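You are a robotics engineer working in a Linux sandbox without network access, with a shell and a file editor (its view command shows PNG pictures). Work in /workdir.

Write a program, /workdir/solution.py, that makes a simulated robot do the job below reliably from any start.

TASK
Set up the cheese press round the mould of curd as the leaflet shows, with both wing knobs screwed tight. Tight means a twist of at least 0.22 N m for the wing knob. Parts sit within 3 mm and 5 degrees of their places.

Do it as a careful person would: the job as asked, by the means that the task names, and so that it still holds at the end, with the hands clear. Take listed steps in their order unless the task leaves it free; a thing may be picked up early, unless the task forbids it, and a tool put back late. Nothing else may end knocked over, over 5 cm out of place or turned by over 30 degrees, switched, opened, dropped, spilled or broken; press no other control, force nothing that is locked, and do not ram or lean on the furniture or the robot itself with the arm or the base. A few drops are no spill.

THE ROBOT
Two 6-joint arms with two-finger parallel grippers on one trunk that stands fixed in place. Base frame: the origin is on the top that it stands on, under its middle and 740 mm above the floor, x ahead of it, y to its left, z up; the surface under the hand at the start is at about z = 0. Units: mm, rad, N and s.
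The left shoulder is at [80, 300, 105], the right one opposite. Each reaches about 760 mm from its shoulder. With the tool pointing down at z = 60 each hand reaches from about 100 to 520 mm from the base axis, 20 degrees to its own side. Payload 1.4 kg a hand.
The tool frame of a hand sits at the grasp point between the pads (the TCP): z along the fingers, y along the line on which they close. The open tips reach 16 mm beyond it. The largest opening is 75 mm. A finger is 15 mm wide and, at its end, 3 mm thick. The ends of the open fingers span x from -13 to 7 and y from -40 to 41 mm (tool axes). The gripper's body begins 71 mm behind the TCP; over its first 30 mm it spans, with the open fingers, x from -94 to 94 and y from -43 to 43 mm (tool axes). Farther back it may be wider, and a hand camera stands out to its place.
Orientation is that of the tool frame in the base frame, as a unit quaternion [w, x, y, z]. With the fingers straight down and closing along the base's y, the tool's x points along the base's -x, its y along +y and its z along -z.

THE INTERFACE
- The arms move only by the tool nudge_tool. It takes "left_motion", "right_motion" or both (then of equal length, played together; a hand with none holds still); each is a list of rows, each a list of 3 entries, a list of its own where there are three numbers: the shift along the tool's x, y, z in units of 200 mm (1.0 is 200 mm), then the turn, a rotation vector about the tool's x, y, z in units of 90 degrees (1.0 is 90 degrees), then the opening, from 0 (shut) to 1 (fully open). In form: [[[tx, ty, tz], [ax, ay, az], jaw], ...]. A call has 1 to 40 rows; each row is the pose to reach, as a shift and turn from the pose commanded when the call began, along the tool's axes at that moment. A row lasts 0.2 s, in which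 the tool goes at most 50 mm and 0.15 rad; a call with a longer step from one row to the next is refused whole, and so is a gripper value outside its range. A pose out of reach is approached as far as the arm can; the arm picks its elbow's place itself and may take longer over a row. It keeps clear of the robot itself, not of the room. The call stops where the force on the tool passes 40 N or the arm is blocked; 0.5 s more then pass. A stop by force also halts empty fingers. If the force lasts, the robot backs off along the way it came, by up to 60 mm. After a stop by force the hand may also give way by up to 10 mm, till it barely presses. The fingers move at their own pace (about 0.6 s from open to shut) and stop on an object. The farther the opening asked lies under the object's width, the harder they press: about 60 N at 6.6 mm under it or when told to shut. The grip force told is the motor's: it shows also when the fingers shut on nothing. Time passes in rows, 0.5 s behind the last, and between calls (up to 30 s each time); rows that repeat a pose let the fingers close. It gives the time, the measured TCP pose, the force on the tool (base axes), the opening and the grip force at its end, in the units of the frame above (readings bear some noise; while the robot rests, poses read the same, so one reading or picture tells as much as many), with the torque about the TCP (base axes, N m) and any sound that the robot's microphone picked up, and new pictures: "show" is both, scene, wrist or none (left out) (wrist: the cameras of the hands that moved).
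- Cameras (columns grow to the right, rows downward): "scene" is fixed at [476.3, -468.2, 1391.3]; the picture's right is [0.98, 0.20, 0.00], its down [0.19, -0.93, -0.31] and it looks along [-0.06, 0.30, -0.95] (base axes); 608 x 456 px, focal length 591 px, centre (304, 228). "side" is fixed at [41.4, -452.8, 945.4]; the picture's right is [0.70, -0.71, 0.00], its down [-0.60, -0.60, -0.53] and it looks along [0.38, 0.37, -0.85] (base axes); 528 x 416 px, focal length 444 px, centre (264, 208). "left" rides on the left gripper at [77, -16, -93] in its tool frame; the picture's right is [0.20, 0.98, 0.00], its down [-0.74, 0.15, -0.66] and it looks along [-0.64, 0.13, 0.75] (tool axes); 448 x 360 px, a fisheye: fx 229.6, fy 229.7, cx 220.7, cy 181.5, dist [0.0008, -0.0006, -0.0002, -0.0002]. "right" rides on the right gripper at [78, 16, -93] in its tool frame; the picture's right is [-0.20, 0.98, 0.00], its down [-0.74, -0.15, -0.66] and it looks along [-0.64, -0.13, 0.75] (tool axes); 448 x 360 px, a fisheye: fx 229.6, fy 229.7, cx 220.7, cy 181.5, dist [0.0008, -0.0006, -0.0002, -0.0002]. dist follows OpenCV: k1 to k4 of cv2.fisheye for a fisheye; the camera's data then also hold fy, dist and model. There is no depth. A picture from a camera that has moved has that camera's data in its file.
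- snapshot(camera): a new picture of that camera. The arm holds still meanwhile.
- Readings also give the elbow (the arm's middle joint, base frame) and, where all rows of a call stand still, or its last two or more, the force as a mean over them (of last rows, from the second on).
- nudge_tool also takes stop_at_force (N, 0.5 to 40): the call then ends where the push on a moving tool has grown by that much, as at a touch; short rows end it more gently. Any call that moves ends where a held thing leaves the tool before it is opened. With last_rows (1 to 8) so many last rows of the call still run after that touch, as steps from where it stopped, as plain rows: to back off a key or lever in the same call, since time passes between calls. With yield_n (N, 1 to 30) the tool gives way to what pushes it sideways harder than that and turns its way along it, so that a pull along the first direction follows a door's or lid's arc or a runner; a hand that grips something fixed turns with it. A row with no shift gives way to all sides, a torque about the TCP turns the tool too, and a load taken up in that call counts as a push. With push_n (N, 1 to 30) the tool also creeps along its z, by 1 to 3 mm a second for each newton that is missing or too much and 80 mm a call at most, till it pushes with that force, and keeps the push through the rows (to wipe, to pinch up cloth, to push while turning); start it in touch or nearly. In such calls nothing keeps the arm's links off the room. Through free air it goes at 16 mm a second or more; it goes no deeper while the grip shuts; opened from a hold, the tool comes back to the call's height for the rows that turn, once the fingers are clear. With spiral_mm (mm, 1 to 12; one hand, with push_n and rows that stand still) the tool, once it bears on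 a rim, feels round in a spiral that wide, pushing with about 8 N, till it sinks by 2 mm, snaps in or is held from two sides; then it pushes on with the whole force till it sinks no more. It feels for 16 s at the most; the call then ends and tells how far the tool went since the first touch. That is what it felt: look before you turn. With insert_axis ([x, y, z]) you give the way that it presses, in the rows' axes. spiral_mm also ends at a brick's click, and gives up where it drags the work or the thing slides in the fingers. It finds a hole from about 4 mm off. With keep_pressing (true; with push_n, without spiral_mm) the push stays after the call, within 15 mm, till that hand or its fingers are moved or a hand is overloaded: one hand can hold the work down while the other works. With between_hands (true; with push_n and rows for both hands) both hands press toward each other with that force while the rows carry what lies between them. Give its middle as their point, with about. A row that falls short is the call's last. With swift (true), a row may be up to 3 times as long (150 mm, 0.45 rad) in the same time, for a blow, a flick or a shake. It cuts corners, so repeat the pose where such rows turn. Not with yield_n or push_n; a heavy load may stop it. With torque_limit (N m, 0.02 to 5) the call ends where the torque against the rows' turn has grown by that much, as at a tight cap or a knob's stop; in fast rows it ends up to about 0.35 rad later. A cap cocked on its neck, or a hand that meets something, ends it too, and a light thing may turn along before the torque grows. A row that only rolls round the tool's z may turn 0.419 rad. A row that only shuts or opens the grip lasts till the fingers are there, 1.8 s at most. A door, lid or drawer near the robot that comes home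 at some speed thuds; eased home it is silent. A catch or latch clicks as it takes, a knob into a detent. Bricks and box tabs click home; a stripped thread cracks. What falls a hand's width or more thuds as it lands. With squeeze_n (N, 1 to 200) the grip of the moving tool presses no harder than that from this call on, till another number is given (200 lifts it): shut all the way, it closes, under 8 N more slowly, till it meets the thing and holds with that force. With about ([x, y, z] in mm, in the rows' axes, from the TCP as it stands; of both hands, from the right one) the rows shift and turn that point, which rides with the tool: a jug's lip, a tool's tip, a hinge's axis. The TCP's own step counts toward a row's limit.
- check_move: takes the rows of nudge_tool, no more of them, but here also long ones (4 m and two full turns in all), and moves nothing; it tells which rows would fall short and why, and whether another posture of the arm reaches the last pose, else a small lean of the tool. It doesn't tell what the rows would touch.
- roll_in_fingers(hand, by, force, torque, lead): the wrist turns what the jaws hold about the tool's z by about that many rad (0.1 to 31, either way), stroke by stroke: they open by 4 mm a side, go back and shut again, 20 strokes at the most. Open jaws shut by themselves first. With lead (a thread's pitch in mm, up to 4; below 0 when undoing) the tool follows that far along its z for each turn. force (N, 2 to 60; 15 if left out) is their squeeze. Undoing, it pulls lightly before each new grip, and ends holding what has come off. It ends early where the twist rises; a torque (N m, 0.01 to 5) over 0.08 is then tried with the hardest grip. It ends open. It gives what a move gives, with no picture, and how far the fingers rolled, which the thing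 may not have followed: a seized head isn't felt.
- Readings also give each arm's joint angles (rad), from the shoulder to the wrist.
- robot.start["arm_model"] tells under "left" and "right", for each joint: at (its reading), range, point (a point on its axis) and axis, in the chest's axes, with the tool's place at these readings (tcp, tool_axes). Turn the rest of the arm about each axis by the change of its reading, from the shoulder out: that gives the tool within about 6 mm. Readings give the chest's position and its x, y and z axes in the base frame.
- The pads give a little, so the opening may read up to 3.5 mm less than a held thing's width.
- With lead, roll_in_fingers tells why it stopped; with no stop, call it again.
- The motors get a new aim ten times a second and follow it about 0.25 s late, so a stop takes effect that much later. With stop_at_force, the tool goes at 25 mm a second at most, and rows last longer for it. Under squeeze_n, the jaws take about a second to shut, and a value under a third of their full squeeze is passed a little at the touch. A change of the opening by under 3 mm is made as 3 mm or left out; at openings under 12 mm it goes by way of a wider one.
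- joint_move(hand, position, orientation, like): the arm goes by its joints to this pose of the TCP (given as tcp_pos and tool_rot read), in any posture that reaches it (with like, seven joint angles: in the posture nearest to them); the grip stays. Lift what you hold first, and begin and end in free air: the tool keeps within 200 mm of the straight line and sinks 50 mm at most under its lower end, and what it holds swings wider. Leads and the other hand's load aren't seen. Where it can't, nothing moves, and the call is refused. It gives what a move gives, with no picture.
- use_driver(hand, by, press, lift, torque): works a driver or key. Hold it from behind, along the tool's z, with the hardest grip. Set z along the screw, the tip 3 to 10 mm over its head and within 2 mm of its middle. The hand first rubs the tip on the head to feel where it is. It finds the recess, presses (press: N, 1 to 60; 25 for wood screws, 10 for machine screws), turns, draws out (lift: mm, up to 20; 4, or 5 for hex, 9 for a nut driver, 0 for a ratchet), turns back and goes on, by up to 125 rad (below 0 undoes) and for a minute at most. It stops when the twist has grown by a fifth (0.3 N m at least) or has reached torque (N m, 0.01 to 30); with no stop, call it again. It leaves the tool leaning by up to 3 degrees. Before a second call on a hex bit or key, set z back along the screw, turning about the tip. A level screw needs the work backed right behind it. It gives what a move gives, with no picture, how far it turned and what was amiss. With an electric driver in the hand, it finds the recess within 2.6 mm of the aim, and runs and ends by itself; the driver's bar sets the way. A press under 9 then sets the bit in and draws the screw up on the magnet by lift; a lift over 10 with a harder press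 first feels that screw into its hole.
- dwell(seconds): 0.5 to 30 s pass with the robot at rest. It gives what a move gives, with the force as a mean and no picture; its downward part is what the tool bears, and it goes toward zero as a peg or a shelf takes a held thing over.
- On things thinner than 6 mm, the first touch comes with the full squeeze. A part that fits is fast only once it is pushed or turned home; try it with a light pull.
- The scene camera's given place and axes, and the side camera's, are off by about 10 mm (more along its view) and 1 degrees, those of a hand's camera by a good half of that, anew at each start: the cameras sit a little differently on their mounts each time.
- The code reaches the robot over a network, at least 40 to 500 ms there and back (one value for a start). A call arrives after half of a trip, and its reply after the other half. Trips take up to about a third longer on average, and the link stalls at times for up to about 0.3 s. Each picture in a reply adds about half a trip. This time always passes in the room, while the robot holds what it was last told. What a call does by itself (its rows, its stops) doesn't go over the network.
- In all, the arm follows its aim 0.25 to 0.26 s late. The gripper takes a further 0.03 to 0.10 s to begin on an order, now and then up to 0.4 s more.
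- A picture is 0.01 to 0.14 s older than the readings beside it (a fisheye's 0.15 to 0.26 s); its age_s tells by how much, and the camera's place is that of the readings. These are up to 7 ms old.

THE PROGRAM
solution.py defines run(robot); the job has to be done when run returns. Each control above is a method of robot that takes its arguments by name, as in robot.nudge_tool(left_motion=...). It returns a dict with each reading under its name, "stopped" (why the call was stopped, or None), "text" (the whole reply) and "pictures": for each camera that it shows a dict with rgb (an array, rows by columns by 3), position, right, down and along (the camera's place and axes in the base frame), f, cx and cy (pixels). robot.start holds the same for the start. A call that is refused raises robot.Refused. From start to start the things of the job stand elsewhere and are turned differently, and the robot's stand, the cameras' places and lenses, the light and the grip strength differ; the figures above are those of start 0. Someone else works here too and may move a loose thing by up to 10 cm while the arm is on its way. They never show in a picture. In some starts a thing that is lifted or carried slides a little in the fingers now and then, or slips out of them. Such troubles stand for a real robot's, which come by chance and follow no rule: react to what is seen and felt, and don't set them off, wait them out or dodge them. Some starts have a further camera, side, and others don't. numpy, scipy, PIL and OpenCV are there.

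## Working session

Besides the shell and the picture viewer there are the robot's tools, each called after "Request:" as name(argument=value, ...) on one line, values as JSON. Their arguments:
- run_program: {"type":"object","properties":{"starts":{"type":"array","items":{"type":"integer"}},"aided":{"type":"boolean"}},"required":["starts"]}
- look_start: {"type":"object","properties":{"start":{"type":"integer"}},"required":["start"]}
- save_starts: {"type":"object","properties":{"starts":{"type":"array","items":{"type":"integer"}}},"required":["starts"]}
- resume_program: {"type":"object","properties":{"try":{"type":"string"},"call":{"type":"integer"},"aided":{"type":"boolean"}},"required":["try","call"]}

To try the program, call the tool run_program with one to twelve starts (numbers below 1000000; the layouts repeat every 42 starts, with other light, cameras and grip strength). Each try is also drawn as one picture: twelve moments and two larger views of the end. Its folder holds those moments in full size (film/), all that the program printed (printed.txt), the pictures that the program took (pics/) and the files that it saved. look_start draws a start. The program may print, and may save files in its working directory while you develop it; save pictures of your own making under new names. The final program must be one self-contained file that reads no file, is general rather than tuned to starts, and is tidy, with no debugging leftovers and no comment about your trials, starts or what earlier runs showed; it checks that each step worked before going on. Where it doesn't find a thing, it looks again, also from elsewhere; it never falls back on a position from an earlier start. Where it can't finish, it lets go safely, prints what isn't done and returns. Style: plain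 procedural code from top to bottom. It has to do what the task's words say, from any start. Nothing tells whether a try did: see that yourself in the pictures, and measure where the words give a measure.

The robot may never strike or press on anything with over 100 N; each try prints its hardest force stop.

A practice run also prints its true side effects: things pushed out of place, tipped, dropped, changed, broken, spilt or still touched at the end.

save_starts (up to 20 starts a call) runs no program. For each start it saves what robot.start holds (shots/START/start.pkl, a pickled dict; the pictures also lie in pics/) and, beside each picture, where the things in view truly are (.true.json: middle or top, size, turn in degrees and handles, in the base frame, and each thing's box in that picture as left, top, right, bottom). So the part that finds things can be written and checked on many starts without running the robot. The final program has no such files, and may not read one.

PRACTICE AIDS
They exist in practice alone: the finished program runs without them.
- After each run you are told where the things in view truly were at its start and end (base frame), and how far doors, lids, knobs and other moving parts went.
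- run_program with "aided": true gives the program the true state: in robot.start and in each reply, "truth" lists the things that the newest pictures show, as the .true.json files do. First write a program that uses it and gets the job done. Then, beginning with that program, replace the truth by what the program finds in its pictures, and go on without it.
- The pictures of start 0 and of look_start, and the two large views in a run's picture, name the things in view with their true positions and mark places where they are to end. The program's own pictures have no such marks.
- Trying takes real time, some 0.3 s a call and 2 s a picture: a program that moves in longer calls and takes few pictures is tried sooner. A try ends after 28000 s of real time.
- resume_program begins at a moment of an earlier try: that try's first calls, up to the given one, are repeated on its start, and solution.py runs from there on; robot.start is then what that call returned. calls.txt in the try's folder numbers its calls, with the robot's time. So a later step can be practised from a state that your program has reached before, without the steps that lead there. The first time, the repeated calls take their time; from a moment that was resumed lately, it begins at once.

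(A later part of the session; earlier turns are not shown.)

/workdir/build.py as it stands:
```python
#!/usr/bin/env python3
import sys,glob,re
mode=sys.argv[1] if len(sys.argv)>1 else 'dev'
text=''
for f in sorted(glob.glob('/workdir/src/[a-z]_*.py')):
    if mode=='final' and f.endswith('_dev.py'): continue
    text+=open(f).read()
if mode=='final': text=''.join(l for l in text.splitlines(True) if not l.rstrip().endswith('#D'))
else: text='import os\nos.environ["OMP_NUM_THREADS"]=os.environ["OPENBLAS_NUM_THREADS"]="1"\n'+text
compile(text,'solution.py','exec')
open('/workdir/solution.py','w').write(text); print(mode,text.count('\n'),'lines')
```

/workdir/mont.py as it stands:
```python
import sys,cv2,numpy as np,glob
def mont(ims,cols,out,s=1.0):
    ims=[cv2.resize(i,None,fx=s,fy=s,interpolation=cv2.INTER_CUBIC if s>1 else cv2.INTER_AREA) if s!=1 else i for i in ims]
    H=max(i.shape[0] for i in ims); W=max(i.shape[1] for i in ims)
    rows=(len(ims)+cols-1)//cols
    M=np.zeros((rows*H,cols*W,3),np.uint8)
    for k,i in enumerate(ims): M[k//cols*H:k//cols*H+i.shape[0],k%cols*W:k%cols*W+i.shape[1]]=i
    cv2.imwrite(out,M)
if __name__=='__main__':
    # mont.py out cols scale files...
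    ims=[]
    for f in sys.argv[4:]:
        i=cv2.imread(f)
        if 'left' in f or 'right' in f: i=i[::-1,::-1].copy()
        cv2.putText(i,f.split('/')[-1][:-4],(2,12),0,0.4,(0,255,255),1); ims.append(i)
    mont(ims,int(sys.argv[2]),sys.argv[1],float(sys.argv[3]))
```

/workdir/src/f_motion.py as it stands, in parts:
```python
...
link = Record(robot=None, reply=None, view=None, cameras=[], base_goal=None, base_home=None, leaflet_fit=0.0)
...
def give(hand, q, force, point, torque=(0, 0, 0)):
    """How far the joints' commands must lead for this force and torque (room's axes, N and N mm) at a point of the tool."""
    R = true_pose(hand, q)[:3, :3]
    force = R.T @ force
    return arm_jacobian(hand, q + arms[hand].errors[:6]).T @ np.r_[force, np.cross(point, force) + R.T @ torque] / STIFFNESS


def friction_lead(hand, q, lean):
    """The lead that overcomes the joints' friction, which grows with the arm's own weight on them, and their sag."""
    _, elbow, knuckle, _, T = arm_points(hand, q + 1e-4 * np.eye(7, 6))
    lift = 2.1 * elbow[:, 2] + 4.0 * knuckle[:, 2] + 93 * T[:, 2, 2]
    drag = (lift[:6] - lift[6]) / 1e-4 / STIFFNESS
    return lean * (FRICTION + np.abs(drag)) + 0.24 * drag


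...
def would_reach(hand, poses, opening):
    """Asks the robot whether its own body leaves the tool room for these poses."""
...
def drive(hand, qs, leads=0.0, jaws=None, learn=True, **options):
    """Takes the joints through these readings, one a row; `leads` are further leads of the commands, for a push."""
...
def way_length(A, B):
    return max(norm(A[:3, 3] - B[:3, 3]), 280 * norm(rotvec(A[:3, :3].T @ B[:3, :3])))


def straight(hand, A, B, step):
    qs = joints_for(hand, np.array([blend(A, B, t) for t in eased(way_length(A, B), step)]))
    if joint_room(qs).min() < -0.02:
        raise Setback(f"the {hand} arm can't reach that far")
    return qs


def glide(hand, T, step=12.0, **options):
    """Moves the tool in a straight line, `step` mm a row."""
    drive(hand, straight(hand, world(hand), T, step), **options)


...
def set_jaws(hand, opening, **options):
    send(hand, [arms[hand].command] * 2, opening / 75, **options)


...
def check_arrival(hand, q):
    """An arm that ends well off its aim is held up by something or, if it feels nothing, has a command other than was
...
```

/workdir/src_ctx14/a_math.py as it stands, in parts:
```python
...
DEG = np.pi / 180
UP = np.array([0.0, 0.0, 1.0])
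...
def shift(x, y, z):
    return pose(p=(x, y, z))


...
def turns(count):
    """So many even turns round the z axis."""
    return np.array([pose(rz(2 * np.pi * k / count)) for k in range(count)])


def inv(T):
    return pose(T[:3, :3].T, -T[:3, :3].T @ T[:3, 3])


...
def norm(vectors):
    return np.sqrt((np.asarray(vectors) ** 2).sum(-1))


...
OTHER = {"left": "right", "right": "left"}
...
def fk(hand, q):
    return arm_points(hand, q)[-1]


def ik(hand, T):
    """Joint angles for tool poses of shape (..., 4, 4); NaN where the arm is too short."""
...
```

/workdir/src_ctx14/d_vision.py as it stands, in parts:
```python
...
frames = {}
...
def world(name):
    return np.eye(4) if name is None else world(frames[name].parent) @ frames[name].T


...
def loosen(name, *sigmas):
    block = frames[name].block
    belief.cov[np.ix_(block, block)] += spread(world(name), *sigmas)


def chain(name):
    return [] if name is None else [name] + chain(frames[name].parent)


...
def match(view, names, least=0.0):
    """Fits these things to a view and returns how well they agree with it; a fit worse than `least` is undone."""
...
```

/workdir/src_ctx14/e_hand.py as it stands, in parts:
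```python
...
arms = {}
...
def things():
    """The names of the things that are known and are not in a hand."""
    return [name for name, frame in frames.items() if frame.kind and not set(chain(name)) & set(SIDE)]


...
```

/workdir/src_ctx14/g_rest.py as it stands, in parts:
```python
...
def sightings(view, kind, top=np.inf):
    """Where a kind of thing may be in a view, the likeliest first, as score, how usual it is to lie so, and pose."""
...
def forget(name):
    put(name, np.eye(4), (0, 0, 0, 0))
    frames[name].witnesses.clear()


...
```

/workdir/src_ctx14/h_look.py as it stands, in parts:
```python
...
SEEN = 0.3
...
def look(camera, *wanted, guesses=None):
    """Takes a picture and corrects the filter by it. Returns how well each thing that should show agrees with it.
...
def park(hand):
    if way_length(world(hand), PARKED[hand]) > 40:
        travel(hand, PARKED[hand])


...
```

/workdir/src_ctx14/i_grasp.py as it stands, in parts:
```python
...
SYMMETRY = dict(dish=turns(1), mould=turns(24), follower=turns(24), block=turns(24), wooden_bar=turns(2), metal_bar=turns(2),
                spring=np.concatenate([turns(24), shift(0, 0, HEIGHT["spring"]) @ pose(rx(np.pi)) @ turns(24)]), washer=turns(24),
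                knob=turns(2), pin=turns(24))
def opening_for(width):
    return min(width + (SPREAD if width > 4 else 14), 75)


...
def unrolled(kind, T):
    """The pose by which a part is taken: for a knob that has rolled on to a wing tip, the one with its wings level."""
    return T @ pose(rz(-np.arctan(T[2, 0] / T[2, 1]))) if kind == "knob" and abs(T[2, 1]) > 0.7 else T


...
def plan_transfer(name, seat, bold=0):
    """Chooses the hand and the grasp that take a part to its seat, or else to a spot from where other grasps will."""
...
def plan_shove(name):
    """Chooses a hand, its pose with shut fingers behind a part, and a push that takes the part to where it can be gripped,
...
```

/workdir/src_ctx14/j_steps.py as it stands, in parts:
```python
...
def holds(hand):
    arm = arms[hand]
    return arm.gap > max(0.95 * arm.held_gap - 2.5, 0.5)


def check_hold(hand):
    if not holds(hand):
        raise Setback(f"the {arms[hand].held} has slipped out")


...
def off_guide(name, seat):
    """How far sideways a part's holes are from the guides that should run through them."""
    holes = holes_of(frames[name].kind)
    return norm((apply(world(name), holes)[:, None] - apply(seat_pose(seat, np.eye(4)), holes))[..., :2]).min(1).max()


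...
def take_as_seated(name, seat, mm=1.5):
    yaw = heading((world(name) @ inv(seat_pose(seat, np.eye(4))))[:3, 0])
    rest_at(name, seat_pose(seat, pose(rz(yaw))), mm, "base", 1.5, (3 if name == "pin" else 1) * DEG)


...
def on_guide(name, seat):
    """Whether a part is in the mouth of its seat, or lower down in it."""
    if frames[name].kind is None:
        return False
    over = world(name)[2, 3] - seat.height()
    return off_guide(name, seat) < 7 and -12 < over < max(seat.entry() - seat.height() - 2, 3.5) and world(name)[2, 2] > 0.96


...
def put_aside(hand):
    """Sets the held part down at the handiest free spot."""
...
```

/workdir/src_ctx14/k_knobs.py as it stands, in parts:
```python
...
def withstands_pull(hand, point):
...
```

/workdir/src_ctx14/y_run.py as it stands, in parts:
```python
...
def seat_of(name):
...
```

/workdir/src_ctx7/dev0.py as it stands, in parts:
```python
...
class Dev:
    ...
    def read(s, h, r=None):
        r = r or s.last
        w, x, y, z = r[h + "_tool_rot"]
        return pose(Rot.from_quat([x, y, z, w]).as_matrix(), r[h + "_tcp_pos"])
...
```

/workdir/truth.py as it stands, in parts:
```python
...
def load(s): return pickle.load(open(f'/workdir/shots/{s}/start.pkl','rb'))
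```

```bash
cd /workdir && cat > sub.py <<'E'
def sub(f,a,b,n=1):
    p=f'/workdir/src/{f}.py'; s=open(p).read(); assert s.count(a)>=1,(f,a); assert n!=1 or s.count(a)==1,(f,a,s.count(a)); open(p,'w').write(s.replace(a,b))
E
python3 - <<'E'
from sub import sub
sub('a_math','import itertools\n','import itertools\nimport re\n')
sub('f_motion','''        if link.reply["stopped"]:
            arm.command = arm.q
''','''        if link.reply["stopped"]:
            arm.command = arm.q
''')
sub('k_knobs','''    drive(hand, [arm.q], learn=False)
    drive(hand, qs, np.linspace(0, 1, len(qs))[:, None] * give(hand, arm.q, 2.5 * UP, point), learn=False)
''','''    try:
        drive(hand, [arm.q], learn=False)
        drive(hand, qs, np.linspace(0, 1, len(qs))[:, None] * give(hand, arm.q, 2.5 * UP, point), learn=False)
    except Setback:
        check_hold(hand)
''')
sub('y_run','''    arm, name = arms[hand], arms[hand].held
    if arm.jaw > 0.1:
        return
    set_jaws(hand, 0)
    if name and not holds(hand):
        arm.held = None
        if off_guide(name, seat_of(name)) < 8:
            take_as_seated(name, seat_of(name))
        else:
            forget(name)
    elif name and not on_guide(name, seat_of(name)):
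        return put_aside(hand)
''','''    arm, name = arms[hand], arms[hand].held
    if arm.jaw > 0.1:
        return
    set_jaws(hand, 0)
    seat = name and seat_of(name)
    if name and not holds(hand):
        arm.held = None
        if off_guide(name, seat) < 8:
            take_as_seated(name, seat)
        else:
            forget(name)
    elif name and not on_guide(name, seat):
        at_mouth = off_guide(name, seat) < 14 and world(name)[2, 3] < seat.entry() + 10
        if not (at_mouth and withstands_pull(hand, frames[name].T[:3, 3])):
            return put_aside(hand)
        take_as_seated(name, seat)
        arm.held = None
''')
sub('j_steps','''    glide(hand, shift(0, 0, height) @ world(hand), 8)
    check_hold(hand)
''','''    qs = straight(hand, world(hand), shift(0, 0, height) @ world(hand), 8)
    drive(hand, qs)
    check_hold(hand)
    check_arrival(hand, qs[-1])
''')
sub('h_look','''            loosen("base", 40, 0, 0, 8 * DEG)
            match(link.view, [name for name in things() if "base" in chain(name)], SEEN)
''','''            now = world("base")
            guesses = [now] + [T @ turn for _, _, T in sightings(link.view, "base") for turn in turns(2)]
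            loosen("base", 12, 0, 0, 4 * DEG)
            look(camera, "base", guesses=np.array([T for T in guesses if way_length(now, T) < 300]))
''')
sub('j_steps','''def fetch(name, seat):''','''def vetted(planner, *arguments):
    """A plan that the robot would carry out: near to its own body it is asked, and what it refuses is planned anew."""
    for _ in range(15):
        plan = planner(*arguments)
        if not np.isfinite(plan.cost) or plan.poses[:, 0, 3].min() > 190:
            break
        park(OTHER[plan.hand])
        if would_reach(plan.hand, plan.poses, plan.opening + 8):
            break
        arms[plan.hand].mishaps.append(plan.tool)
    return plan


def fetch(name, seat):''')
sub('j_steps','''        plan = plan_transfer(name, seat)
        push = plan_shove(name) if''','''        plan = vetted(plan_transfer, name, seat)
        push = vetted(plan_shove, name) if''')
sub('i_grasp','''    return Record(hand=hands[choice // len(grasps)], grasp=grasps[choice % len(grasps)], symmetry=SYMMETRY[kind][symmetries[0][choice]],
                  cost=cost, pick_cost=table[0].min(),
                  spot=stops[stop - 1] @ SYMMETRY[kind][symmetries[stop - 1][choice]] if stop else None)
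''','''    grip, symmetry = grasps[choice % len(grasps)], SYMMETRY[kind][symmetries[0][choice]]
    tool = unrolled(kind, world(name)) @ symmetry @ grip.T
    return Record(hand=hands[choice // len(grasps)], grasp=grip, symmetry=symmetry, tool=tool, opening=opening_for(grip.width),
                  poses=np.array([tool @ shift(0, 0, -60), tool @ shift(0, 0, -22), shift(0, 0, -3) @ tool, shift(0, 0, 30) @ tool]),
                  cost=cost, pick_cost=table[0].min(),
                  spot=stops[stop - 1] @ SYMMETRY[kind][symmetries[stop - 1][choice]] if stop else None)
''')
sub('i_grasp','''            plans.append(Record(hand=hand, tool=tools[costs.argmin(), 0], way=way, cost=costs.min() + beyond))''',
'''            poses = tools[costs.argmin(), [1, 0, 2, 3, 4]]
            plans.append(Record(hand=hand, tool=poses[1], poses=poses, opening=0, way=way, cost=costs.min() + beyond))''')
sub('i_grasp','''        if room[:3].min() < min(room[0], 5) - 2:''','''        if room[:3].min() < min(room[0], 5) - 2 or middle[0] + 50 * way[0] < min(middle[0], 60):''')
E
grep -h "stopped in row" runs/*/log.txt | sed 's/.*stopped in row [0-9]*//' | sed 's/[0-9.]\+/#/g' | sort | uniq -c | sort -rn | head; grep -n -B3 -A3 "587s\] OFF AIM" runs/054_start133/log.txt | cut -c1-200; grep -n "SETBACK" runs/054_start133/log.txt | head -3 | cut -c1-200
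```

```text
     13  (left hand): the held thing left the tool; the commanded pose is now the measured one 
      7  (left hand): the held thing left the tool; the commanded pose is now the measured one
      5  (left hand): the torque grew by the amount asked; the commanded pose is now the measured one
      4  (right hand): the held thing left the tool; the commanded pose is now the measured one 
      2  (right hand): the force on the tool passed its limit at # N (the readings are from after the stop); the commanded pose is now the measured one 
      2  (right hand): the arm was blocked; the commanded pose is now the measured one 
      2  (left hand): the force on the tool passed its limit at # N (the readings are from after the stop); the commanded pose is now the measured one 
      1  (left hand): the held thing left the tool; the commanded pose is now the measured one clock: #
      1  (left hand): the arm was blocked; the commanded pose is now the measured one
      1  (left hand): the arm was blocked (forearm on something outside); the commanded pose is now the measured one
280-[360 575s] SETBACK stopped in row 6 (left hand): the force on the tool passed its limit at 40 N (the readings are from after the stop); the commanded pose is now the measured one 
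281-[361 575s] look 112 scene 10 {'base': 0.66}
282-[362 575s] look 113 side 6 {'base': 0.59}
283:[367 587s] OFF AIM [ 3.07 -0.24  2.33 -1.9  -0.39  2.19] [0.0, -0.2, 1.1] [-0.03, 0.04, 0.02]
284-[370 591s] look 114 left 8 {'washer 1': 0.69}
285-[370 591s] placed washer 1 seen [0.69] [ 98.49   1.21 211.54] high 2.2 lean 0.6
286-[370 591s] misfit 0.82 2.2 0.6 0.0
280:[360 575s] SETBACK stopped in row 6 (left hand): the force on the tool passed its limit at 40 N (the readings are from after the stop); the commanded pose is now the measured one 
325:[418 662s] SETBACK stopped in row 10 (right hand): the held thing left the tool; the commanded pose is now the measured one 
339:[436 700s] SETBACK the knob 1 has moved 
```

```bash
cd /workdir && cat > t74.py <<'E'
from dev import *
import re
def moves(f):
    out=[]
    with open(f,'rb') as h:
        while True:
            try: out.append(pickle.load(h))
            except Exception: return out
for f in sorted(glob.glob('runs/0[45]*/moves.pkl')):
    M=moves(f); seen=set()
    for i,m in enumerate(M):
        if m['stopped']:
            o=[j for j in range(i+1,len(M)) if M[j]['hand']!=m['hand']][:1]
            if not o or o[0] in seen: continue
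            seen.add(o[0]); n=M[o[0]]
            if n['stopped']: continue
            print(f.split('/')[1],m['call'],m['stopped'][18:55],'| lead0',((n['c0']-n['q0'])/DEG).round(1),'end cmd-q',((n['rows'][-1]-n['q'])/DEG).round(1),len(n['rows']))
E
./py t74.py | cut -c1-190
```

```text
044_start16 103 left hand): the held thing left the t | lead0 [-0.  -0.2 -0.2  0.6  0.5  0.5] end cmd-q [ 0.1  1.3 -1.  -0.5  0.6 -0.3] 16
048_start12 536 left hand): the held thing left the t | lead0 [-0.3 -0.3 -0.1  0.6 -0.1  0.3] end cmd-q [ 0.1  1.7 -2.5 -0.8 -0.3  0.8] 30
049_start0 78 right hand): the held thing left the  | lead0 [-0.2  0.2 -0.6  0.5 -0.8 -0.7] end cmd-q [ 1.4  0.1 -0.  -0.1  1.  -0.9] 40
049_start0 102 left hand): the force on the tool pas | lead0 [ 0.  -0.6 -0.5  0.5 -0.8 -0.3] end cmd-q [ 1.4  1.5 -1.9 -0.8  1.6  0.3] 28
049_start0 388 left hand): the held thing left the t | lead0 [ 0.  -0.5 -0.6  0.8 -1.2 -0.4] end cmd-q [ 1.9  0.5 -2.4 -0.3  1.5 -1.2] 24
049_start2 335 right hand): the held thing left the  | lead0 [-0.3 -0.3 -0.1  1.1 -1.  -0.6] end cmd-q [-0.4 -0.3 -0.1  1.1 -1.  -0.6] 2
049_start28 249 left hand): the held thing left the t | lead0 [-0.2 -0.5 -0.6  0.3 -0.4 -0.3] end cmd-q [ 0.7  0.4  0.5 -0.8 -0.2  0.9] 13
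049_start28 706 (left hand): the held thing left the  | lead0 [ 0.9  0.2 -1.3  0.9  0.2 -1.2] end cmd-q [ 0.5 -0.6  0.1  0.6 -0.1  0.8] 32
050_start16 97 left hand): the held thing left the t | lead0 [ 0.2 -0.1 -0.3  0.7  0.7  0.7] end cmd-q [-0.1  1.9 -2.2 -0.8 -1.  -0.5] 40
050_start2 268 left hand): the held thing left the t | lead0 [ 0.1 -0.8 -0.9  1.  -0.4 -0.3] end cmd-q [ 1.7 -0.2 -0.   1.2 -0.6 -0. ] 38
050_start28 321 left hand): the held thing left the t | lead0 [-0.3 -0.4 -0.2  1.   0.5  0.5] end cmd-q [-0.   1.5 -1.9  1.  -1.3 -0. ] 40
051_start87 1070 left hand): the held thing left the t | lead0 [ 0.3  0.4 -0.6  0.5  0.  -0.2] end cmd-q [-0.1  0.9 -1.2  1.5 -1.  -0.6] 27
051_start90 256 right hand): the held thing left the  | lead0 [ 0.5 -2.9 -0.8  0.8  1.   0.1] end cmd-q [2.3 2.5 0.3 2.4 3.5 0.9] 40
051_start96 658 (left hand): the torque grew by the a | lead0 [-0.2 -0.2  0.3 -0.  -0.  -0. ] end cmd-q [ 0.6 -0.5  1.1 -0.8 -0.8  1.3] 16
051_start97 612 (left hand): the torque grew by the a | lead0 [ 0.3 -0.1  0.2  0.1 -0.3  0.8] end cmd-q [ 0.3  1.4 -2.4 -0.3  0.5 -0.8] 29
053_start107 30 left hand): the held thing left the t | lead0 [-0.3 -0.3 -1.3  1.3 -0.8 -0.9] end cmd-q [ 1.6 -0.1 -0.8 -0.5  1.1  0.7] 28
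053_start107 642 left hand): the held thing left the t | lead0 [ 0.6 -0.6 -0.8  0.9  1.  -0.5] end cmd-q [ 1.6  1.5 -1.1  1.1  0.7 -0.2] 40
053_start108 19 left hand): the held thing left the t | lead0 [-0.1 -0.9 -0.4  0.4 -0.5  0.9] end cmd-q [ 0.5  1.6 -3.   0.1  1.   1.6] 12
054_start107 473 left hand): the held thing left the t | lead0 [ 0.2 -0.2 -0.9  0.6  0.8 -0.5] end cmd-q [ 1.   1.3 -0.8  1.1  0.8 -0.8] 40
054_start127 431 left hand): the held thing left the t | lead0 [-0.3 -0.8  0.6  0.8  0.4  1. ] end cmd-q [ 0.1  1.4 -1.6 -0.1 -0.5  0.8] 36
054_start133 360 left hand): the force on the tool pas | lead0 [ 0.2  1.  -1.2 -1.1 -1.2 -0.5] end cmd-q [ 2.7 -1.1  3.2 -0.8 -1.1  3. ] 30
054_start133 418 (right hand): the held thing left the | lead0 [-0.5 -0.3  0.6  0.5 -0.8 -0.6] end cmd-q [ 1.5  0.5 -0.4 -0.  -2.   0.1] 22
```

```bash
cd /workdir && cat >> t74.py <<'E'
print()
for f in sorted(glob.glob('runs/0[45]*/moves.pkl')):
    M=moves(f); seen=set()
    for i,m in enumerate(M):
        if m['stopped']:
            o=[j for j in range(i+1,len(M)) if M[j]['hand']!=m['hand']][:1]
            if not o or o[0] in seen: continue
            seen.add(o[0]); n=M[o[0]]
            if n['stopped'] or len(n['rows'])<8: continue
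            h=n['hand']; lean=np.sign(n['rows'][-1]-n['rows'][-6]); lead=friction_lead(h,n['q'],lean)+n['load']
            c1=ik(h,fk(h,n['q0'])@inv(fk(h,n['c0']))@fk(h,n['rows'][-1]))
            print('R',f.split('/')[1],m['stopped'][28:55],'kept',round(norm(n['rows'][-1]-lead-n['q'])/DEG,1),'reset',round(norm(c1-lead-n['q'])/DEG,1))
E
./py t74.py | grep "^R"
```

```text
R 044_start16 : the held thing left the t kept 1.6 reset 1.6
R 048_start12 : the held thing left the t kept 1.5 reset 0.3
R 049_start0 ): the held thing left the  kept 1.7 reset 0.7
R 049_start0 : the force on the tool pas kept 1.7 reset 0.6
R 049_start0 : the held thing left the t kept 2.5 reset 0.6
R 049_start28 : the held thing left the t kept 1.0 reset 0.3
R 049_start28 ): the held thing left the  kept 1.6 reset 0.3
R 050_start16 : the held thing left the t kept 1.4 reset 0.3
R 050_start2 : the held thing left the t kept 2.1 reset 0.9
R 050_start28 : the held thing left the t kept 1.1 reset 0.7
R 051_start87 : the held thing left the t kept 0.6 reset 0.6
R 051_start90 ): the held thing left the  kept 6.3 reset 4.0
R 051_start96 ): the torque grew by the a kept 0.6 reset 0.3
R 051_start97 ): the torque grew by the a kept 1.3 reset 0.7
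R 053_start107 : the held thing left the t kept 2.1 reset 0.5
R 053_start107 : the held thing left the t kept 1.4 reset 0.6
R 053_start108 : the held thing left the t kept 2.8 reset 1.1
R 054_start107 : the held thing left the t kept 0.8 reset 0.6
R 054_start127 : the held thing left the t kept 2.2 reset 0.9
R 054_start133 : the force on the tool pas kept 4.8 reset 0.6
R 054_start133 d): the held thing left the kept 2.4 reset 0.5
```

```bash
cd /workdir && python3 - <<'E'
from sub import sub
sub('f_motion','''        if link.reply["stopped"]:
            arm.command = arm.q
''','''        if link.reply["stopped"]:
            for either in arms.values():
                either.command = either.q
''')
E
./build.py dev; ls half.txt
```

```text
dev 3102 lines
half.txt
```

Request:
run_program(starts=[90,132,174,133,86,129,131,135,102,121,123,125], aided=true)

```text
start 90: the program ran to its end; ended at 1641 s after 977 calls; force stops 0; side effects: none; picture: runs/058_start90/film.png
truly, at the start (base frame, mm): cheese press base middle [511.0, 157.0, 112.0], turned -176.0 degrees; whey dish middle [181.0, 481.0, 11.0], turned -41.0 degrees; curd mould middle [256.0, -65.0, 36.0], turned -5.0 degrees; follower disc middle [31.0, -147.0, 23.0], turned 6.0 degrees; pusher block middle [376.0, -275.0, 13.0], turned 70.0 degrees; wooden pressing bar middle [153.0, -55.0, 10.0], turned 84.0 degrees; gauge pin middle [484.0, 303.0, 53.0], turned -78.0 degrees; press spring middle [384.0, 519.0, 19.0], turned 84.0 degrees; press spring middle [206.0, 359.0, 19.0], turned -101.0 degrees; metal cross bar middle [254.0, 153.0, 19.0], turned -82.0 degrees; nylon washer middle [397.0, 437.0, 23.0], turned -78.0 degrees; nylon washer middle [408.0, 388.0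, 23.0], turned -78.0 degrees; wing knob middle [396.0, -167.0, 10.0], turned -3.0 degrees; wing knob middle [264.0, -208.0, 10.0], turned -13.0 degrees; peg board middle [441.0, 370.0, 18.0], turned -78.0 degrees; leaflet middle [575.0, -197.0, 133.0], turned -99.0 degrees
truly, at the end (base frame, mm): cheese press base middle [474.0, 150.0, 112.0], turned -154.0 degrees; whey dish middle [476.0, 145.0, 41.0], turned 26.0 degrees; curd mould middle [472.0, 152.0, 70.0], turned 34.0 degrees; follower disc middle [473.0, 151.0, 101.0], turned 145.0 degrees; pusher block middle [474.0, 151.0, 128.0], turned 135.0 degrees; wooden pressing bar middle [473.0, 150.0, 150.0], turned -154.0 degrees; gauge pin middle [473.0, 150.0, 203.0], turned -64.0 degrees; press spring middle [559.0, 192.0, 179.0], turned 63.0 degrees; press spring middle [388.0, 110.0, 179.0], turned -92.0 degrees; metal cross bar middle [473.0, 151.0, 203.0], turned 26.0 degrees; nylon washer middle [388.0, 110.0, 210.0], turned -112.0 degrees; nylon washer middle [559.0, 192.0, 210.0], turned -68.0 degrees; wing knob middle [559.0, 192.0, 232.0], turned -165.0 degrees; wing knob middle [388.0, 109.0, 232.0], turned 110.0 degrees; peg board middle [441.0, 370.0, 18.0], turned -77.0 degrees
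fit follower: the right arm fell short
fit follower: the left arm fell short
fit follower: the left arm fell short
fit follower: the left arm fell short
fit follower: the left arm fell short
fit follower: the left arm fell short
fit follower: the right arm fell short
fit knob 1: stopped in row 9 (left hand): the held thing left the tool; the commanded pose is now the measured one
fit knob 1: the fingers didn't close on the knob 1
fit pin: the pin isn't where it was
The press is set up.

start 132: the program ran to its end; ended at 1166 s after 728 calls; force stops 0; side effects: none; picture: runs/058_start132/film.png
truly, at the start (base frame, mm): cheese press base middle [511.0, 157.0, 112.0], turned -176.0 degrees; whey dish middle [181.0, 481.0, 11.0], turned -41.0 degrees; curd mould middle [256.0, -65.0, 36.0], turned -5.0 degrees; follower disc middle [31.0, -147.0, 23.0], turned 6.0 degrees; pusher block middle [376.0, -275.0, 13.0], turned 70.0 degrees; wooden pressing bar middle [153.0, -55.0, 10.0], turned 84.0 degrees; gauge pin middle [484.0, 303.0, 53.0], turned -78.0 degrees; press spring middle [384.0, 519.0, 19.0], turned 84.0 degrees; press spring middle [206.0, 359.0, 19.0], turned -101.0 degrees; metal cross bar middle [254.0, 153.0, 19.0], turned -82.0 degrees; nylon washer middle [397.0, 437.0, 23.0], turned -78.0 degrees; nylon washer middle [408.0, 388.0, 23.0], turned -78.0 degrees; wing knob middle [396.0, -167.0, 10.0], turned -3.0 degrees; wing knob middle [264.0, -208.0, 10.0], turned -13.0 degrees; peg board middle [441.0, 370.0, 18.0], turned -78.0 degrees; leaflet middle [575.0, -197.0, 133.0], turned -99.0 degrees
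truly, at the end (base frame, mm): cheese press base middle [474.0, 150.0, 112.0], turned -155.0 degrees; whey dish middle [478.0, 143.0, 41.0], turned 25.0 degrees; curd mould middle [473.0, 151.0, 70.0], turned 49.0 degrees; follower disc middle [474.0, 151.0, 101.0], turned 128.0 degrees; pusher block middle [474.0, 151.0, 128.0], turned 141.0 degrees; wooden pressing bar middle [474.0, 151.0, 150.0], turned -155.0 degrees; gauge pin middle [474.0, 150.0, 203.0], turned -66.0 degrees; press spring middle [561.0, 191.0, 179.0], turned 64.0 degrees; press spring middle [389.0, 110.0, 179.0], turned -91.0 degrees; metal cross bar middle [474.0, 151.0, 203.0], turned 25.0 degrees; nylon washer middle [388.0, 110.0, 210.0], turned -127.0 degrees; nylon washer middle [561.0, 191.0, 210.0], turned -52.0 degrees; wing knob middle [389.0, 110.0, 232.0], turned 108.0 degrees; wing knob middle [560.0, 191.0, 232.0], turned -2.0 degrees; peg board middle [442.0, 372.0, 18.0], turned -78.0 degrees
fit follower: the left arm fell short
fit follower: the left arm fell short
fit follower: the left arm fell short
fit follower: the left arm fell short
The press is set up.

start 174: the program ran to its end; ended at 1056 s after 618 calls; force stops 0; side effects: none; picture: runs/058_start174/film.png
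truly, at the start (base frame, mm): cheese press base middle [511.0, 157.0, 112.0], turned -176.0 degrees; whey dish middle [181.0, 481.0, 11.0], turned -41.0 degrees; curd mould middle [256.0, -65.0, 36.0], turned -5.0 degrees; follower disc middle [31.0, -147.0, 23.0], turned 6.0 degrees; pusher block middle [376.0, -275.0, 13.0], turned 70.0 degrees; wooden pressing bar middle [153.0, -55.0, 10.0], turned 84.0 degrees; gauge pin middle [484.0, 303.0, 53.0], turned -78.0 degrees; press spring middle [384.0, 519.0, 19.0], turned 84.0 degrees; press spring middle [206.0, 359.0, 19.0], turned -101.0 degrees; metal cross bar middle [254.0, 153.0, 19.0], turned -82.0 degrees; nylon washer middle [397.0, 437.0, 23.0], turned -78.0 degrees; nylon washer middle [408.0, 388.0, 23.0], turned -78.0 degrees; wing knob middle [396.0, -167.0, 10.0], turned -3.0 degrees; wing knob middle [264.0, -208.0, 10.0], turned -13.0 degrees; peg board middle [441.0, 370.0, 18.0], turned -78.0 degrees; leaflet middle [575.0, -197.0, 133.0], turned -99.0 degrees
truly, at the end (base frame, mm): cheese press base middle [476.0, 143.0, 112.0], turned -158.0 degrees; whey dish middle [477.0, 136.0, 41.0], turned 21.0 degrees; curd mould middle [475.0, 144.0, 70.0], turned 48.0 degrees; follower disc middle [475.0, 143.0, 101.0], turned 89.0 degrees; pusher block middle [476.0, 143.0, 128.0], turned 124.0 degrees; wooden pressing bar middle [475.0, 143.0, 150.0], turned -157.0 degrees; gauge pin middle [475.0, 143.0, 203.0], turned -64.0 degrees; press spring middle [563.0, 179.0, 179.0], turned 60.0 degrees; press spring middle [387.0, 107.0, 179.0], turned -93.0 degrees; metal cross bar middle [474.0, 143.0, 203.0], turned 22.0 degrees; nylon washer middle [563.0, 180.0, 210.0], turned -48.0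 degrees; nylon washer middle [387.0, 107.0, 210.0], turned -105.0 degrees; wing knob middle [388.0, 107.0, 232.0], turned 103.0 degrees; wing knob middle [563.0, 179.0, 232.0], turned 11.0 degrees; peg board middle [450.0, 369.0, 18.0], turned -74.0 degrees
fit pin: there is no way to take the pin
The press is set up.

start 133: the program ran to its end; ended at 957 s after 593 calls; force stops 0; side effects: none; picture: runs/058_start133/film.png
truly, at the start (base frame, mm): cheese press base middle [389.0, 159.0, 112.0], turned -90.0 degrees; whey dish middle [236.0, 450.0, 11.0], turned 2.0 degrees; curd mould middle [181.0, -102.0, 36.0], turned -99.0 degrees; follower disc middle [408.0, -95.0, 23.0], turned 109.0 degrees; pusher block middle [325.0, -228.0, 13.0], turned 4.0 degrees; wooden pressing bar middle [162.0, 149.0, 24.0], turned 95.0 degrees; gauge pin middle [437.0, 328.0, 53.0], turned -93.0 degrees; press spring middle [512.0, 202.0, 19.0], turned 103.0 degrees; press spring middle [519.0, 425.0, 19.0], turned -52.0 degrees; metal cross bar middle [241.0, 133.0, 19.0], turned -90.0 degrees; nylon washer middle [389.0, 481.0, 23.0], turned -93.0 degrees; nylon washer middle [387.0, 431.0, 23.0], turned -93.0 degrees; wing knob middle [94.0, -124.0, 10.0], turned 85.0 degrees; wing knob middle [126.0, -216.0, 10.0], turned -85.0 degrees; peg board middle [413.0, 404.0, 18.0], turned -93.0 degrees; leaflet middle [598.0, -156.0, 133.0], turned -93.0 degrees
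truly, at the end (base frame, mm): cheese press base middle [385.0, 162.0, 112.0], turned -91.0 degrees; whey dish middle [377.0, 163.0, 41.0], turned -91.0 degrees; curd mould middle [384.0, 163.0, 70.0], turned -54.0 degrees; follower disc middle [385.0, 162.0, 101.0], turned 124.0 degrees; pusher block middle [385.0, 162.0, 128.0], turned 34.0 degrees; wooden pressing bar middle [386.0, 161.0, 150.0], turned 89.0 degrees; gauge pin middle [385.0, 162.0, 203.0], turned -95.0 degrees; press spring middle [387.0, 257.0, 179.0], turned 173.0 degrees; press spring middle [384.0, 67.0, 179.0], turned -112.0 degrees; metal cross bar middle [385.0, 162.0, 203.0], turned -91.0 degrees; nylon washer middle [384.0, 67.0, 210.0], turned -151.0 degrees; nylon washer middle [387.0, 257.0, 210.0], turned -136.0 degrees; wing knob middle [384.0, 67.0, 232.0], turned 96.0 degrees; wing knob middle [387.0, 257.0, 232.0], turned 101.0 degrees; peg board middle [413.0, 404.0, 18.0], turned -93.0 degrees
The press is set up.

start 86: the program ran to its end; ended at 1602 s after 930 calls; force stops 0; side effects: none; picture: runs/058_start86/film.png
truly, at the start (base frame, mm): cheese press base middle [528.0, -15.0, 112.0], turned 11.0 degrees; whey dish middle [239.0, 218.0, 11.0], turned -21.0 degrees; curd mould middle [146.0, -417.0, 36.0], turned -36.0 degrees; follower disc middle [367.0, -292.0, 23.0], turned -177.0 degrees; pusher block middle [301.0, -450.0, 13.0], turned -124.0 degrees; wooden pressing bar middle [228.0, -83.0, 24.0], turned -86.0 degrees; gauge pin middle [458.0, 167.0, 53.0], turned -89.0 degrees; press spring middle [524.0, 159.0, 19.0], turned 156.0 degrees; press spring middle [440.0, 216.0, 29.0], turned -176.0 degrees; metal cross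 bar middle [294.0, -78.0, 19.0], turned -86.0 degrees; nylon washer middle [400.0, 316.0, 23.0], turned -89.0 degrees; nylon washer middle [401.0, 266.0, 23.0], turned -89.0 degrees; wing knob middle [421.0, -431.0, 10.0], turned 112.0 degrees; wing knob middle [157.0, -234.0, 10.0], turned 35.0 degrees; peg board middle [429.0, 241.0, 18.0], turned -89.0 degrees; leaflet middle [644.0, -411.0, 133.0], turned -89.0 degrees
truly, at the end (base frame, mm): cheese press base middle [528.0, -15.0, 112.0], turned 10.0 degrees; whey dish middle [529.0, -23.0, 41.0], turned 11.0 degrees; curd mould middle [527.0, -15.0, 70.0], turned 3.0 degrees; follower disc middle [528.0, -15.0, 101.0], turned -169.0 degrees; pusher block middle [528.0, -14.0, 128.0], turned -100.0 degrees; wooden pressing bar middle [528.0, -16.0, 150.0], turned -170.0 degrees; gauge pin middle [529.0, -15.0, 203.0], turned -80.0 degrees; press spring middle [622.0, 1.0, 179.0], turned -164.0 degrees; press spring middle [435.0, -32.0, 179.0], turned -167.0 degrees; metal cross bar middle [529.0, -15.0, 203.0], turned -170.0 degrees; nylon washer middle [434.0, -33.0, 210.0], turned -169.0 degrees; nylon washer middle [621.0, 1.0, 210.0], turned 178.0 degrees; wing knob middle [621.0, 1.0, 232.0], turned 138.0 degrees; wing knob middle [434.0, -32.0, 232.0], turned 18.0 degrees
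fit knob 2: the knob 2 isn't where it was
fit knob 2: the right arm fell short
fit knob 2: the knob 2 has moved
fit knob 2: the left arm fell short
fit knob 2: the knob 2 has moved
The press is set up.

start 129: the program ran to its end; ended at 1192 s after 622 calls; force stops 0; side effects: none; picture: runs/058_start129/film.png
truly, at the start (base frame, mm): cheese press base middle [517.0, -42.0, 112.0], turned 7.0 degrees; whey dish middle [167.0, 131.0, 11.0], turned -93.0 degrees; curd mould middle [352.0, -280.0, 36.0], turned -84.0 degrees; follower disc middle [469.0, -282.0, 23.0], turned -174.0 degrees; pusher block middle [429.0, -467.0, 13.0], turned 146.0 degrees; wooden pressing bar middle [227.0, -108.0, 24.0], turned -83.0 degrees; gauge pin middle [532.0, 113.0, 53.0], turned -83.0 degrees; press spring middle [473.0, 408.0, 19.0], turned -85.0 degrees; press spring middle [556.0, 338.0, 19.0], turned -11.0 degrees; metal cross bar middle [293.0, -100.0, 19.0], turned -83.0 degrees; nylon washer middle [459.0, 256.0, 23.0], turned -83.0 degrees; nylon washer middle [465.0, 206.0, 23.0], turned -83.0 degrees; wing knob middle [131.0, -180.0, 10.0], turned 9.0 degrees; wing knob middle [273.0, -409.0, 10.0], turned -22.0 degrees; peg board middle [496.0, 185.0, 18.0], turned -83.0 degrees; bar rest middle [260.0, -104.0, 7.0], turned -83.0 degrees
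truly, at the end (base frame, mm): cheese press base middle [494.0, -64.0, 112.0], turned 31.0 degrees; whey dish middle [489.0, -57.0, 41.0], turned -147.0 degrees; curd mould middle [493.0, -64.0, 70.0], turned -52.0 degrees; follower disc middle [493.0, -64.0, 101.0], turned 158.0 degrees; pusher block middle [493.0, -63.0, 128.0], turned -169.0 degrees; wooden pressing bar middle [494.0, -64.0, 150.0], turned -150.0 degrees; gauge pin middle [497.0, -64.0, 203.0], turned -97.0 degrees; press spring middle [413.0, -112.0, 179.0], turned -173.0 degrees; press spring middle [576.0, -16.0, 179.0], turned -55.0 degrees; metal cross bar middle [496.0, -64.0, 203.0], turned -149.0 degrees; nylon washer middle [413.0, -113.0, 210.0], turned -157.0 degrees; nylon washer middle [577.0, -15.0, 210.0], turned -64.0 degrees; wing knob middle [576.0, -15.0, 232.0], turned 37.0 degrees; wing knob middle [413.0, -112.0, 232.0], turned 85.0 degrees
The press is set up.

start 131: the program ran to its end; ended at 1533 s after 895 calls; force stops 0; side effects: none; picture: runs/058_start131/film.png
truly, at the start (base frame, mm): cheese press base middle [394.0, 92.0, 112.0], turned -87.0 degrees; whey dish middle [225.0, 300.0, 11.0], turned -94.0 degrees; curd mould middle [291.0, -304.0, 36.0], turned -18.0 degrees; follower disc middle [306.0, -148.0, 23.0], turned -172.0 degrees; pusher block middle [426.0, -206.0, 13.0], turned -47.0 degrees; wooden pressing bar middle [139.0, 2.0, 16.0], turned 90.0 degrees; gauge pin middle [486.0, 291.0, 53.0], turned -87.0 degrees; press spring middle [326.0, 485.0, 19.0], turned 36.0 degrees; press spring middle [200.0, 437.0, 19.0], turned -175.0 degrees; metal cross bar middle [245.0, 69.0, 19.0], turned -92.0 degrees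; nylon washer middle [424.0, 438.0, 23.0], turned -87.0 degrees; nylon washer middle [426.0, 388.0, 23.0], turned -87.0 degrees; wing knob middle [133.0, -150.0, 10.0], turned 17.0 degrees; wing knob middle [40.0, -149.0, 10.0], turned 95.0 degrees; peg board middle [455.0, 364.0, 18.0], turned -87.0 degrees; leaflet middle [606.0, -221.0, 133.0], turned -90.0 degrees
truly, at the end (base frame, mm): cheese press base middle [392.0, 93.0, 112.0], turned -86.0 degrees; whey dish middle [385.0, 91.0, 41.0], turned -84.0 degrees; curd mould middle [392.0, 92.0, 70.0], turned 91.0 degrees; follower disc middle [393.0, 93.0, 101.0], turned -136.0 degrees; pusher block middle [393.0, 93.0, 128.0], turned 3.0 degrees; wooden pressing bar middle [392.0, 93.0, 150.0], turned -86.0 degrees; gauge pin middle [392.0, 93.0, 203.0], turned -113.0 degrees; press spring middle [385.0, 187.0, 179.0], turned 41.0 degrees; press spring middle [398.0, -2.0, 179.0], turned 32.0 degrees; metal cross bar middle [392.0, 93.0, 203.0], turned -86.0 degrees; nylon washer middle [399.0, -3.0, 210.0], turned -177.0 degrees; nylon washer middle [385.0, 188.0, 210.0], turned -126.0 degrees; wing knob middle [385.0, 188.0, 232.0], turned 127.0 degrees; wing knob middle [399.0, -2.0, 232.0], turned 120.0 degrees; peg board middle [456.0, 364.0, 18.0], turned -87.0 degrees
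fit spring 1: the spring 1 doesn't go in
fit knob 2: the right arm can't reach that far
The press is set up.

start 135: the program ran to its end; ended at 1237 s after 693 calls; force stops 0; side effects: none; picture: runs/058_start135/film.png
truly, at the start (base frame, mm): cheese press base middle [434.0, 61.0, 112.0], turned -87.0 degrees; whey dish middle [227.0, 369.0, 11.0], turned 35.0 degrees; curd mould middle [291.0, -174.0, 36.0], turned -86.0 degrees; follower disc middle [405.0, -199.0, 23.0], turned 171.0 degrees; pusher block middle [317.0, -381.0, 13.0], turned -154.0 degrees; wooden pressing bar middle [166.0, -9.0, 10.0], turned -97.0 degrees; gauge pin middle [496.0, 235.0, 53.0], turned -87.0 degrees; press spring middle [195.0, 245.0, 19.0], turned -72.0 degrees; press spring middle [522.0, 473.0, 19.0], turned -15.0 degrees; metal cross bar middle [311.0, 63.0, 19.0], turned -86.0 degrees; nylon washer middle [432.0, 382.0, 23.0], turned -87.0 degrees; nylon washer middle [435.0, 332.0, 23.0], turned -87.0 degrees; wing knob middle [121.0, -217.0, 9.0], turned -129.0 degrees; wing knob middle [304.0, -286.0, 10.0], turned -71.0 degrees; peg board middle [464.0, 308.0, 18.0], turned -87.0 degrees; leaflet middle [639.0, -251.0, 133.0], turned -90.0 degrees
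truly, at the end (base frame, mm): cheese press base middle [433.0, 61.0, 112.0], turned -86.0 degrees; whey dish middle [426.0, 62.0, 41.0], turned -87.0 degrees; curd mould middle [433.0, 62.0, 70.0], turned -52.0 degrees; follower disc middle [434.0, 61.0, 101.0], turned -172.0 degrees; pusher block middle [434.0, 60.0, 128.0], turned -166.0 degrees; wooden pressing bar middle [434.0, 60.0, 150.0], turned -86.0 degrees; gauge pin middle [435.0, 60.0, 203.0], turned -83.0 degrees; press spring middle [428.0, 156.0, 179.0], turned -142.0 degrees; press spring middle [439.0, -34.0, 179.0], turned -64.0 degrees; metal cross bar middle [434.0, 60.0, 203.0], turned -86.0 degrees; nylon washer middle [439.0, -35.0, 210.0], turned -108.0 degrees; nylon washer middle [428.0, 156.0, 210.0], turned -116.0 degrees; wing knob middle [439.0, -34.0, 232.0], turned 99.0 degrees; wing knob middle [427.0, 155.0, 232.0], turned 96.0 degrees
fit knob 2: the left arm fell short
fit knob 2: the knob 2 has moved
The press is set up.

start 102: the program ran to its end; ended at 1502 s after 769 calls; force stops 0; side effects: none; picture: runs/058_start102/film.png
truly, at the start (base frame, mm): cheese press base middle [369.0, 216.0, 112.0], turned 92.0 degrees; whey dish middle [124.0, 474.0, 11.0], turned 17.0 degrees; curd mould middle [263.0, -88.0, 36.0], turned 71.0 degrees; follower disc middle [427.0, -91.0, 23.0], turned -25.0 degrees; pusher block middle [151.0, -110.0, 13.0], turned 81.0 degrees; wooden pressing bar middle [176.0, 204.0, 24.0], turned -91.0 degrees; gauge pin middle [552.0, 287.0, 53.0], turned -97.0 degrees; press spring middle [220.0, 612.0, 19.0], turned -18.0 degrees; press spring middle [382.0, 424.0, 19.0], turned -106.0 degrees; metal cross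 bar middle [242.0, 203.0, 19.0], turned -91.0 degrees; nylon washer middle [516.0, 443.0, 23.0], turned -97.0 degrees; nylon washer middle [510.0, 394.0, 23.0], turned -97.0 degrees; wing knob middle [321.0, 38.0, 10.0], turned -171.0 degrees; wing knob middle [113.0, 167.0, 10.0], turned -124.0 degrees; peg board middle [534.0, 365.0, 18.0], turned -97.0 degrees; bar rest middle [209.0, 204.0, 7.0], turned -91.0 degrees
truly, at the end (base frame, mm): cheese press base middle [369.0, 216.0, 112.0], turned 92.0 degrees; whey dish middle [362.0, 215.0, 41.0], turned -88.0 degrees; curd mould middle [369.0, 215.0, 70.0], turned 107.0 degrees; follower disc middle [369.0, 215.0, 101.0], turned 51.0 degrees; pusher block middle [369.0, 215.0, 128.0], turned 146.0 degrees; wooden pressing bar middle [368.0, 216.0, 150.0], turned -88.0 degrees; gauge pin middle [369.0, 215.0, 203.0], turned -63.0 degrees; press spring middle [366.0, 310.0, 179.0], turned -93.0 degrees; press spring middle [372.0, 121.0, 179.0], turned -149.0 degrees; metal cross bar middle [369.0, 215.0, 203.0], turned -88.0 degrees; nylon washer middle [364.0, 311.0, 210.0], turned -110.0 degrees; nylon washer middle [371.0, 121.0, 210.0], turned -111.0 degrees; wing knob middle [365.0, 311.0, 232.0], turned 34.0 degrees; wing knob middle [372.0, 121.0, 232.0], turned 125.0 degrees; bar rest middle [209.0, 204.0, 7.0], turned -91.0 degrees
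fit follower: the follower isn't where it was
fit knob 1: stopped in row 5 (left hand): the held thing left the tool; the commanded pose is now the measured one
fit knob 1: the knob 1 has moved
The press is set up.

start 121: the program ran to its end; ended at 1411 s after 861 calls; force stops 0; side effects: none; picture: runs/058_start121/film.png
truly, at the start (base frame, mm): cheese press base middle [530.0, -24.0, 112.0], turned -158.0 degrees; whey dish middle [205.0, 149.0, 11.0], turned -147.0 degrees; curd mould middle [242.0, -265.0, 36.0], turned 23.0 degrees; follower disc middle [397.0, -459.0, 23.0], turned -115.0 degrees; pusher block middle [225.0, -480.0, 13.0], turned 172.0 degrees; wooden pressing bar middle [135.0, -137.0, 10.0], turned 98.0 degrees; gauge pin middle [434.0, 156.0, 53.0], turned -94.0 degrees; press spring middle [426.0, 273.0, 29.0], turned 95.0 degrees; press spring middle [521.0, 389.0, 19.0], turned 58.0 degrees; metal cross bar middle [329.0, -33.0, 19.0], turned -88.0 degrees; nylon washer middle [388.0, 309.0, 23.0], turned -94.0 degrees; nylon washer middle [385.0, 259.0, 23.0], turned -94.0 degrees; wing knob middle [414.0, -261.0, 10.0], turned 52.0 degrees; wing knob middle [381.0, -347.0, 10.0], turned -96.0 degrees; peg board middle [411.0, 232.0, 18.0], turned -94.0 degrees; leaflet middle [615.0, -433.0, 133.0], turned -94.0 degrees
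truly, at the end (base frame, mm): cheese press base middle [530.0, -24.0, 112.0], turned -158.0 degrees; whey dish middle [526.0, -18.0, 41.0], turned -156.0 degrees; curd mould middle [529.0, -25.0, 70.0], turned 65.0 degrees; follower disc middle [530.0, -25.0, 101.0], turned 0.0 degrees; pusher block middle [529.0, -25.0, 128.0], turned -132.0 degrees; wooden pressing bar middle [531.0, -24.0, 150.0], turned -158.0 degrees; gauge pin middle [531.0, -25.0, 203.0], turned -145.0 degrees; press spring middle [619.0, 12.0, 179.0], turned 105.0 degrees; press spring middle [443.0, -60.0, 179.0], turned 76.0 degrees; metal cross bar middle [530.0, -24.0, 203.0], turned -157.0 degrees; nylon washer middle [442.0, -60.0, 210.0], turned 180.0 degrees; nylon washer middle [618.0, 12.0, 210.0], turned -164.0 degrees; wing knob middle [618.0, 11.0, 232.0], turned 149.0 degrees; wing knob middle [442.0, -60.0, 232.0], turned -1.0 degrees; peg board middle [412.0, 232.0, 18.0], turned -94.0 degrees
fit wooden_bar: the fingers didn't close on the wooden_bar
fit spring 2: stopped in row 1 (left hand): the held thing left the tool; the commanded pose is now the measured one
fit knob 2: stopped in row 6 (left hand): the held thing left the tool; the commanded pose is now the measured one
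fit knob 2: the knob 2 doesn't go in
fit knob 2: the knob 2 can't be put in as it is held
The press is set up.

start 123: the program ran to its end; ended at 969 s after 614 calls; force stops 0; side effects: none; picture: runs/058_start123/film.png
truly, at the start (base frame, mm): cheese press base middle [418.0, 159.0, 112.0], turned -90.0 degrees; whey dish middle [296.0, 516.0, 11.0], turned -4.0 degrees; curd mould middle [198.0, -248.0, 36.0], turned -3.0 degrees; follower disc middle [620.0, 163.0, 23.0], turned 66.0 degrees; pusher block middle [328.0, -56.0, 13.0], turned 144.0 degrees; wooden pressing bar middle [207.0, 157.0, 24.0], turned -102.0 degrees; gauge pin middle [527.0, 337.0, 53.0], turned -104.0 degrees; press spring middle [459.0, 408.0, 29.0], turned 180.0 degrees; press spring middle [264.0, 361.0, 19.0], turned -93.0 degrees; metal cross bar middle [271.0, 143.0, 19.0], turned -102.0 degrees; nylon washer middle [507.0, 496.0, 23.0], turned -104.0 degrees; nylon washer middle [496.0, 447.0, 23.0], turned -104.0 degrees; wing knob middle [449.0, -284.0, 10.0], turned 123.0 degrees; wing knob middle [474.0, -61.0, 10.0], turned -125.0 degrees; leaflet middle [633.0, -183.0, 133.0], turned -89.0 degrees; peg board middle [517.0, 416.0, 18.0], turned -104.0 degrees
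truly, at the end (base frame, mm): cheese press base middle [418.0, 159.0, 112.0], turned -90.0 degrees; whey dish middle [410.0, 158.0, 41.0], turned -91.0 degrees; curd mould middle [416.0, 159.0, 70.0], turned 72.0 degrees; follower disc middle [417.0, 159.0, 101.0], turned 80.0 degrees; pusher block middle [417.0, 159.0, 128.0], turned 160.0 degrees; wooden pressing bar middle [418.0, 158.0, 150.0], turned -91.0 degrees; gauge pin middle [418.0, 159.0, 203.0], turned -119.0 degrees; press spring middle [418.0, 64.0, 179.0], turned 166.0 degrees; press spring middle [419.0, 253.0, 179.0], turned -83.0 degrees; metal cross bar middle [417.0, 159.0, 203.0], turned -90.0 degrees; nylon washer middle [417.0, 64.0, 210.0], turned -164.0 degrees; nylon washer middle [418.0, 254.0, 210.0], turned -130.0 degrees; wing knob middle [418.0, 64.0, 232.0], turned 107.0 degrees; wing knob middle [419.0, 254.0, 232.0], turned 18.0 degrees
fit block: stopped in row 5 (left hand): the held thing left the tool; the commanded pose is now the measured one
fit spring 1: stopped in row 5 (left hand): the held thing left the tool; the commanded pose is now the measured one
The press is set up.

start 125: the program ran to its end; ended at 1116 s after 618 calls; force stops 0; side effects: none; picture: runs/058_start125/film.png
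truly, at the start (base frame, mm): cheese press base middle [430.0, 162.0, 112.0], turned -90.0 degrees; whey dish middle [202.0, 409.0, 11.0], turned 120.0 degrees; curd mould middle [186.0, -152.0, 36.0], turned -91.0 degrees; follower disc middle [298.0, -39.0, 23.0], turned 10.0 degrees; pusher block middle [400.0, -254.0, 13.0], turned -73.0 degrees; wooden pressing bar middle [205.0, 136.0, 24.0], turned -87.0 degrees; gauge pin middle [431.0, 384.0, 53.0], turned -84.0 degrees; press spring middle [590.0, 536.0, 19.0], turned -53.0 degrees; press spring middle [599.0, 350.0, 19.0], turned -146.0 degrees; metal cross bar middle [271.0, 139.0, 19.0], turned -87.0 degrees; nylon washer middle [359.0, 527.0, 23.0], turned -84.0 degrees; nylon washer middle [365.0, 478.0, 23.0], turned -84.0 degrees; wing knob middle [307.0, -317.0, 10.0], turned -145.0 degrees; wing knob middle [128.0, -37.0, 10.0], turned -6.0 degrees; bar rest middle [238.0, 138.0, 7.0], turned -87.0 degrees; peg board middle [395.0, 456.0, 18.0], turned -84.0 degrees
truly, at the end (base frame, mm): cheese press base middle [430.0, 163.0, 112.0], turned -90.0 degrees; whey dish middle [421.0, 164.0, 41.0], turned -89.0 degrees; curd mould middle [429.0, 164.0, 70.0], turned -44.0 degrees; follower disc middle [430.0, 163.0, 101.0], turned 25.0 degrees; pusher block middle [430.0, 162.0, 128.0], turned -13.0 degrees; wooden pressing bar middle [430.0, 162.0, 150.0], turned -90.0 degrees; gauge pin middle [431.0, 162.0, 203.0], turned -128.0 degrees; press spring middle [430.0, 257.0, 179.0], turned -99.0 degrees; press spring middle [430.0, 68.0, 179.0], turned -178.0 degrees; metal cross bar middle [430.0, 163.0, 203.0], turned -90.0 degrees; nylon washer middle [430.0, 67.0, 210.0], turned -177.0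 degrees; nylon washer middle [430.0, 258.0, 210.0], turned -111.0 degrees; wing knob middle [430.0, 258.0, 232.0], turned 119.0 degrees; wing knob middle [430.0, 68.0, 232.0], turned 49.0 degrees; peg board middle [395.0, 456.0, 18.0], turned -84.0 degrees
fit follower: the follower isn't where it was
The press is set up.
```

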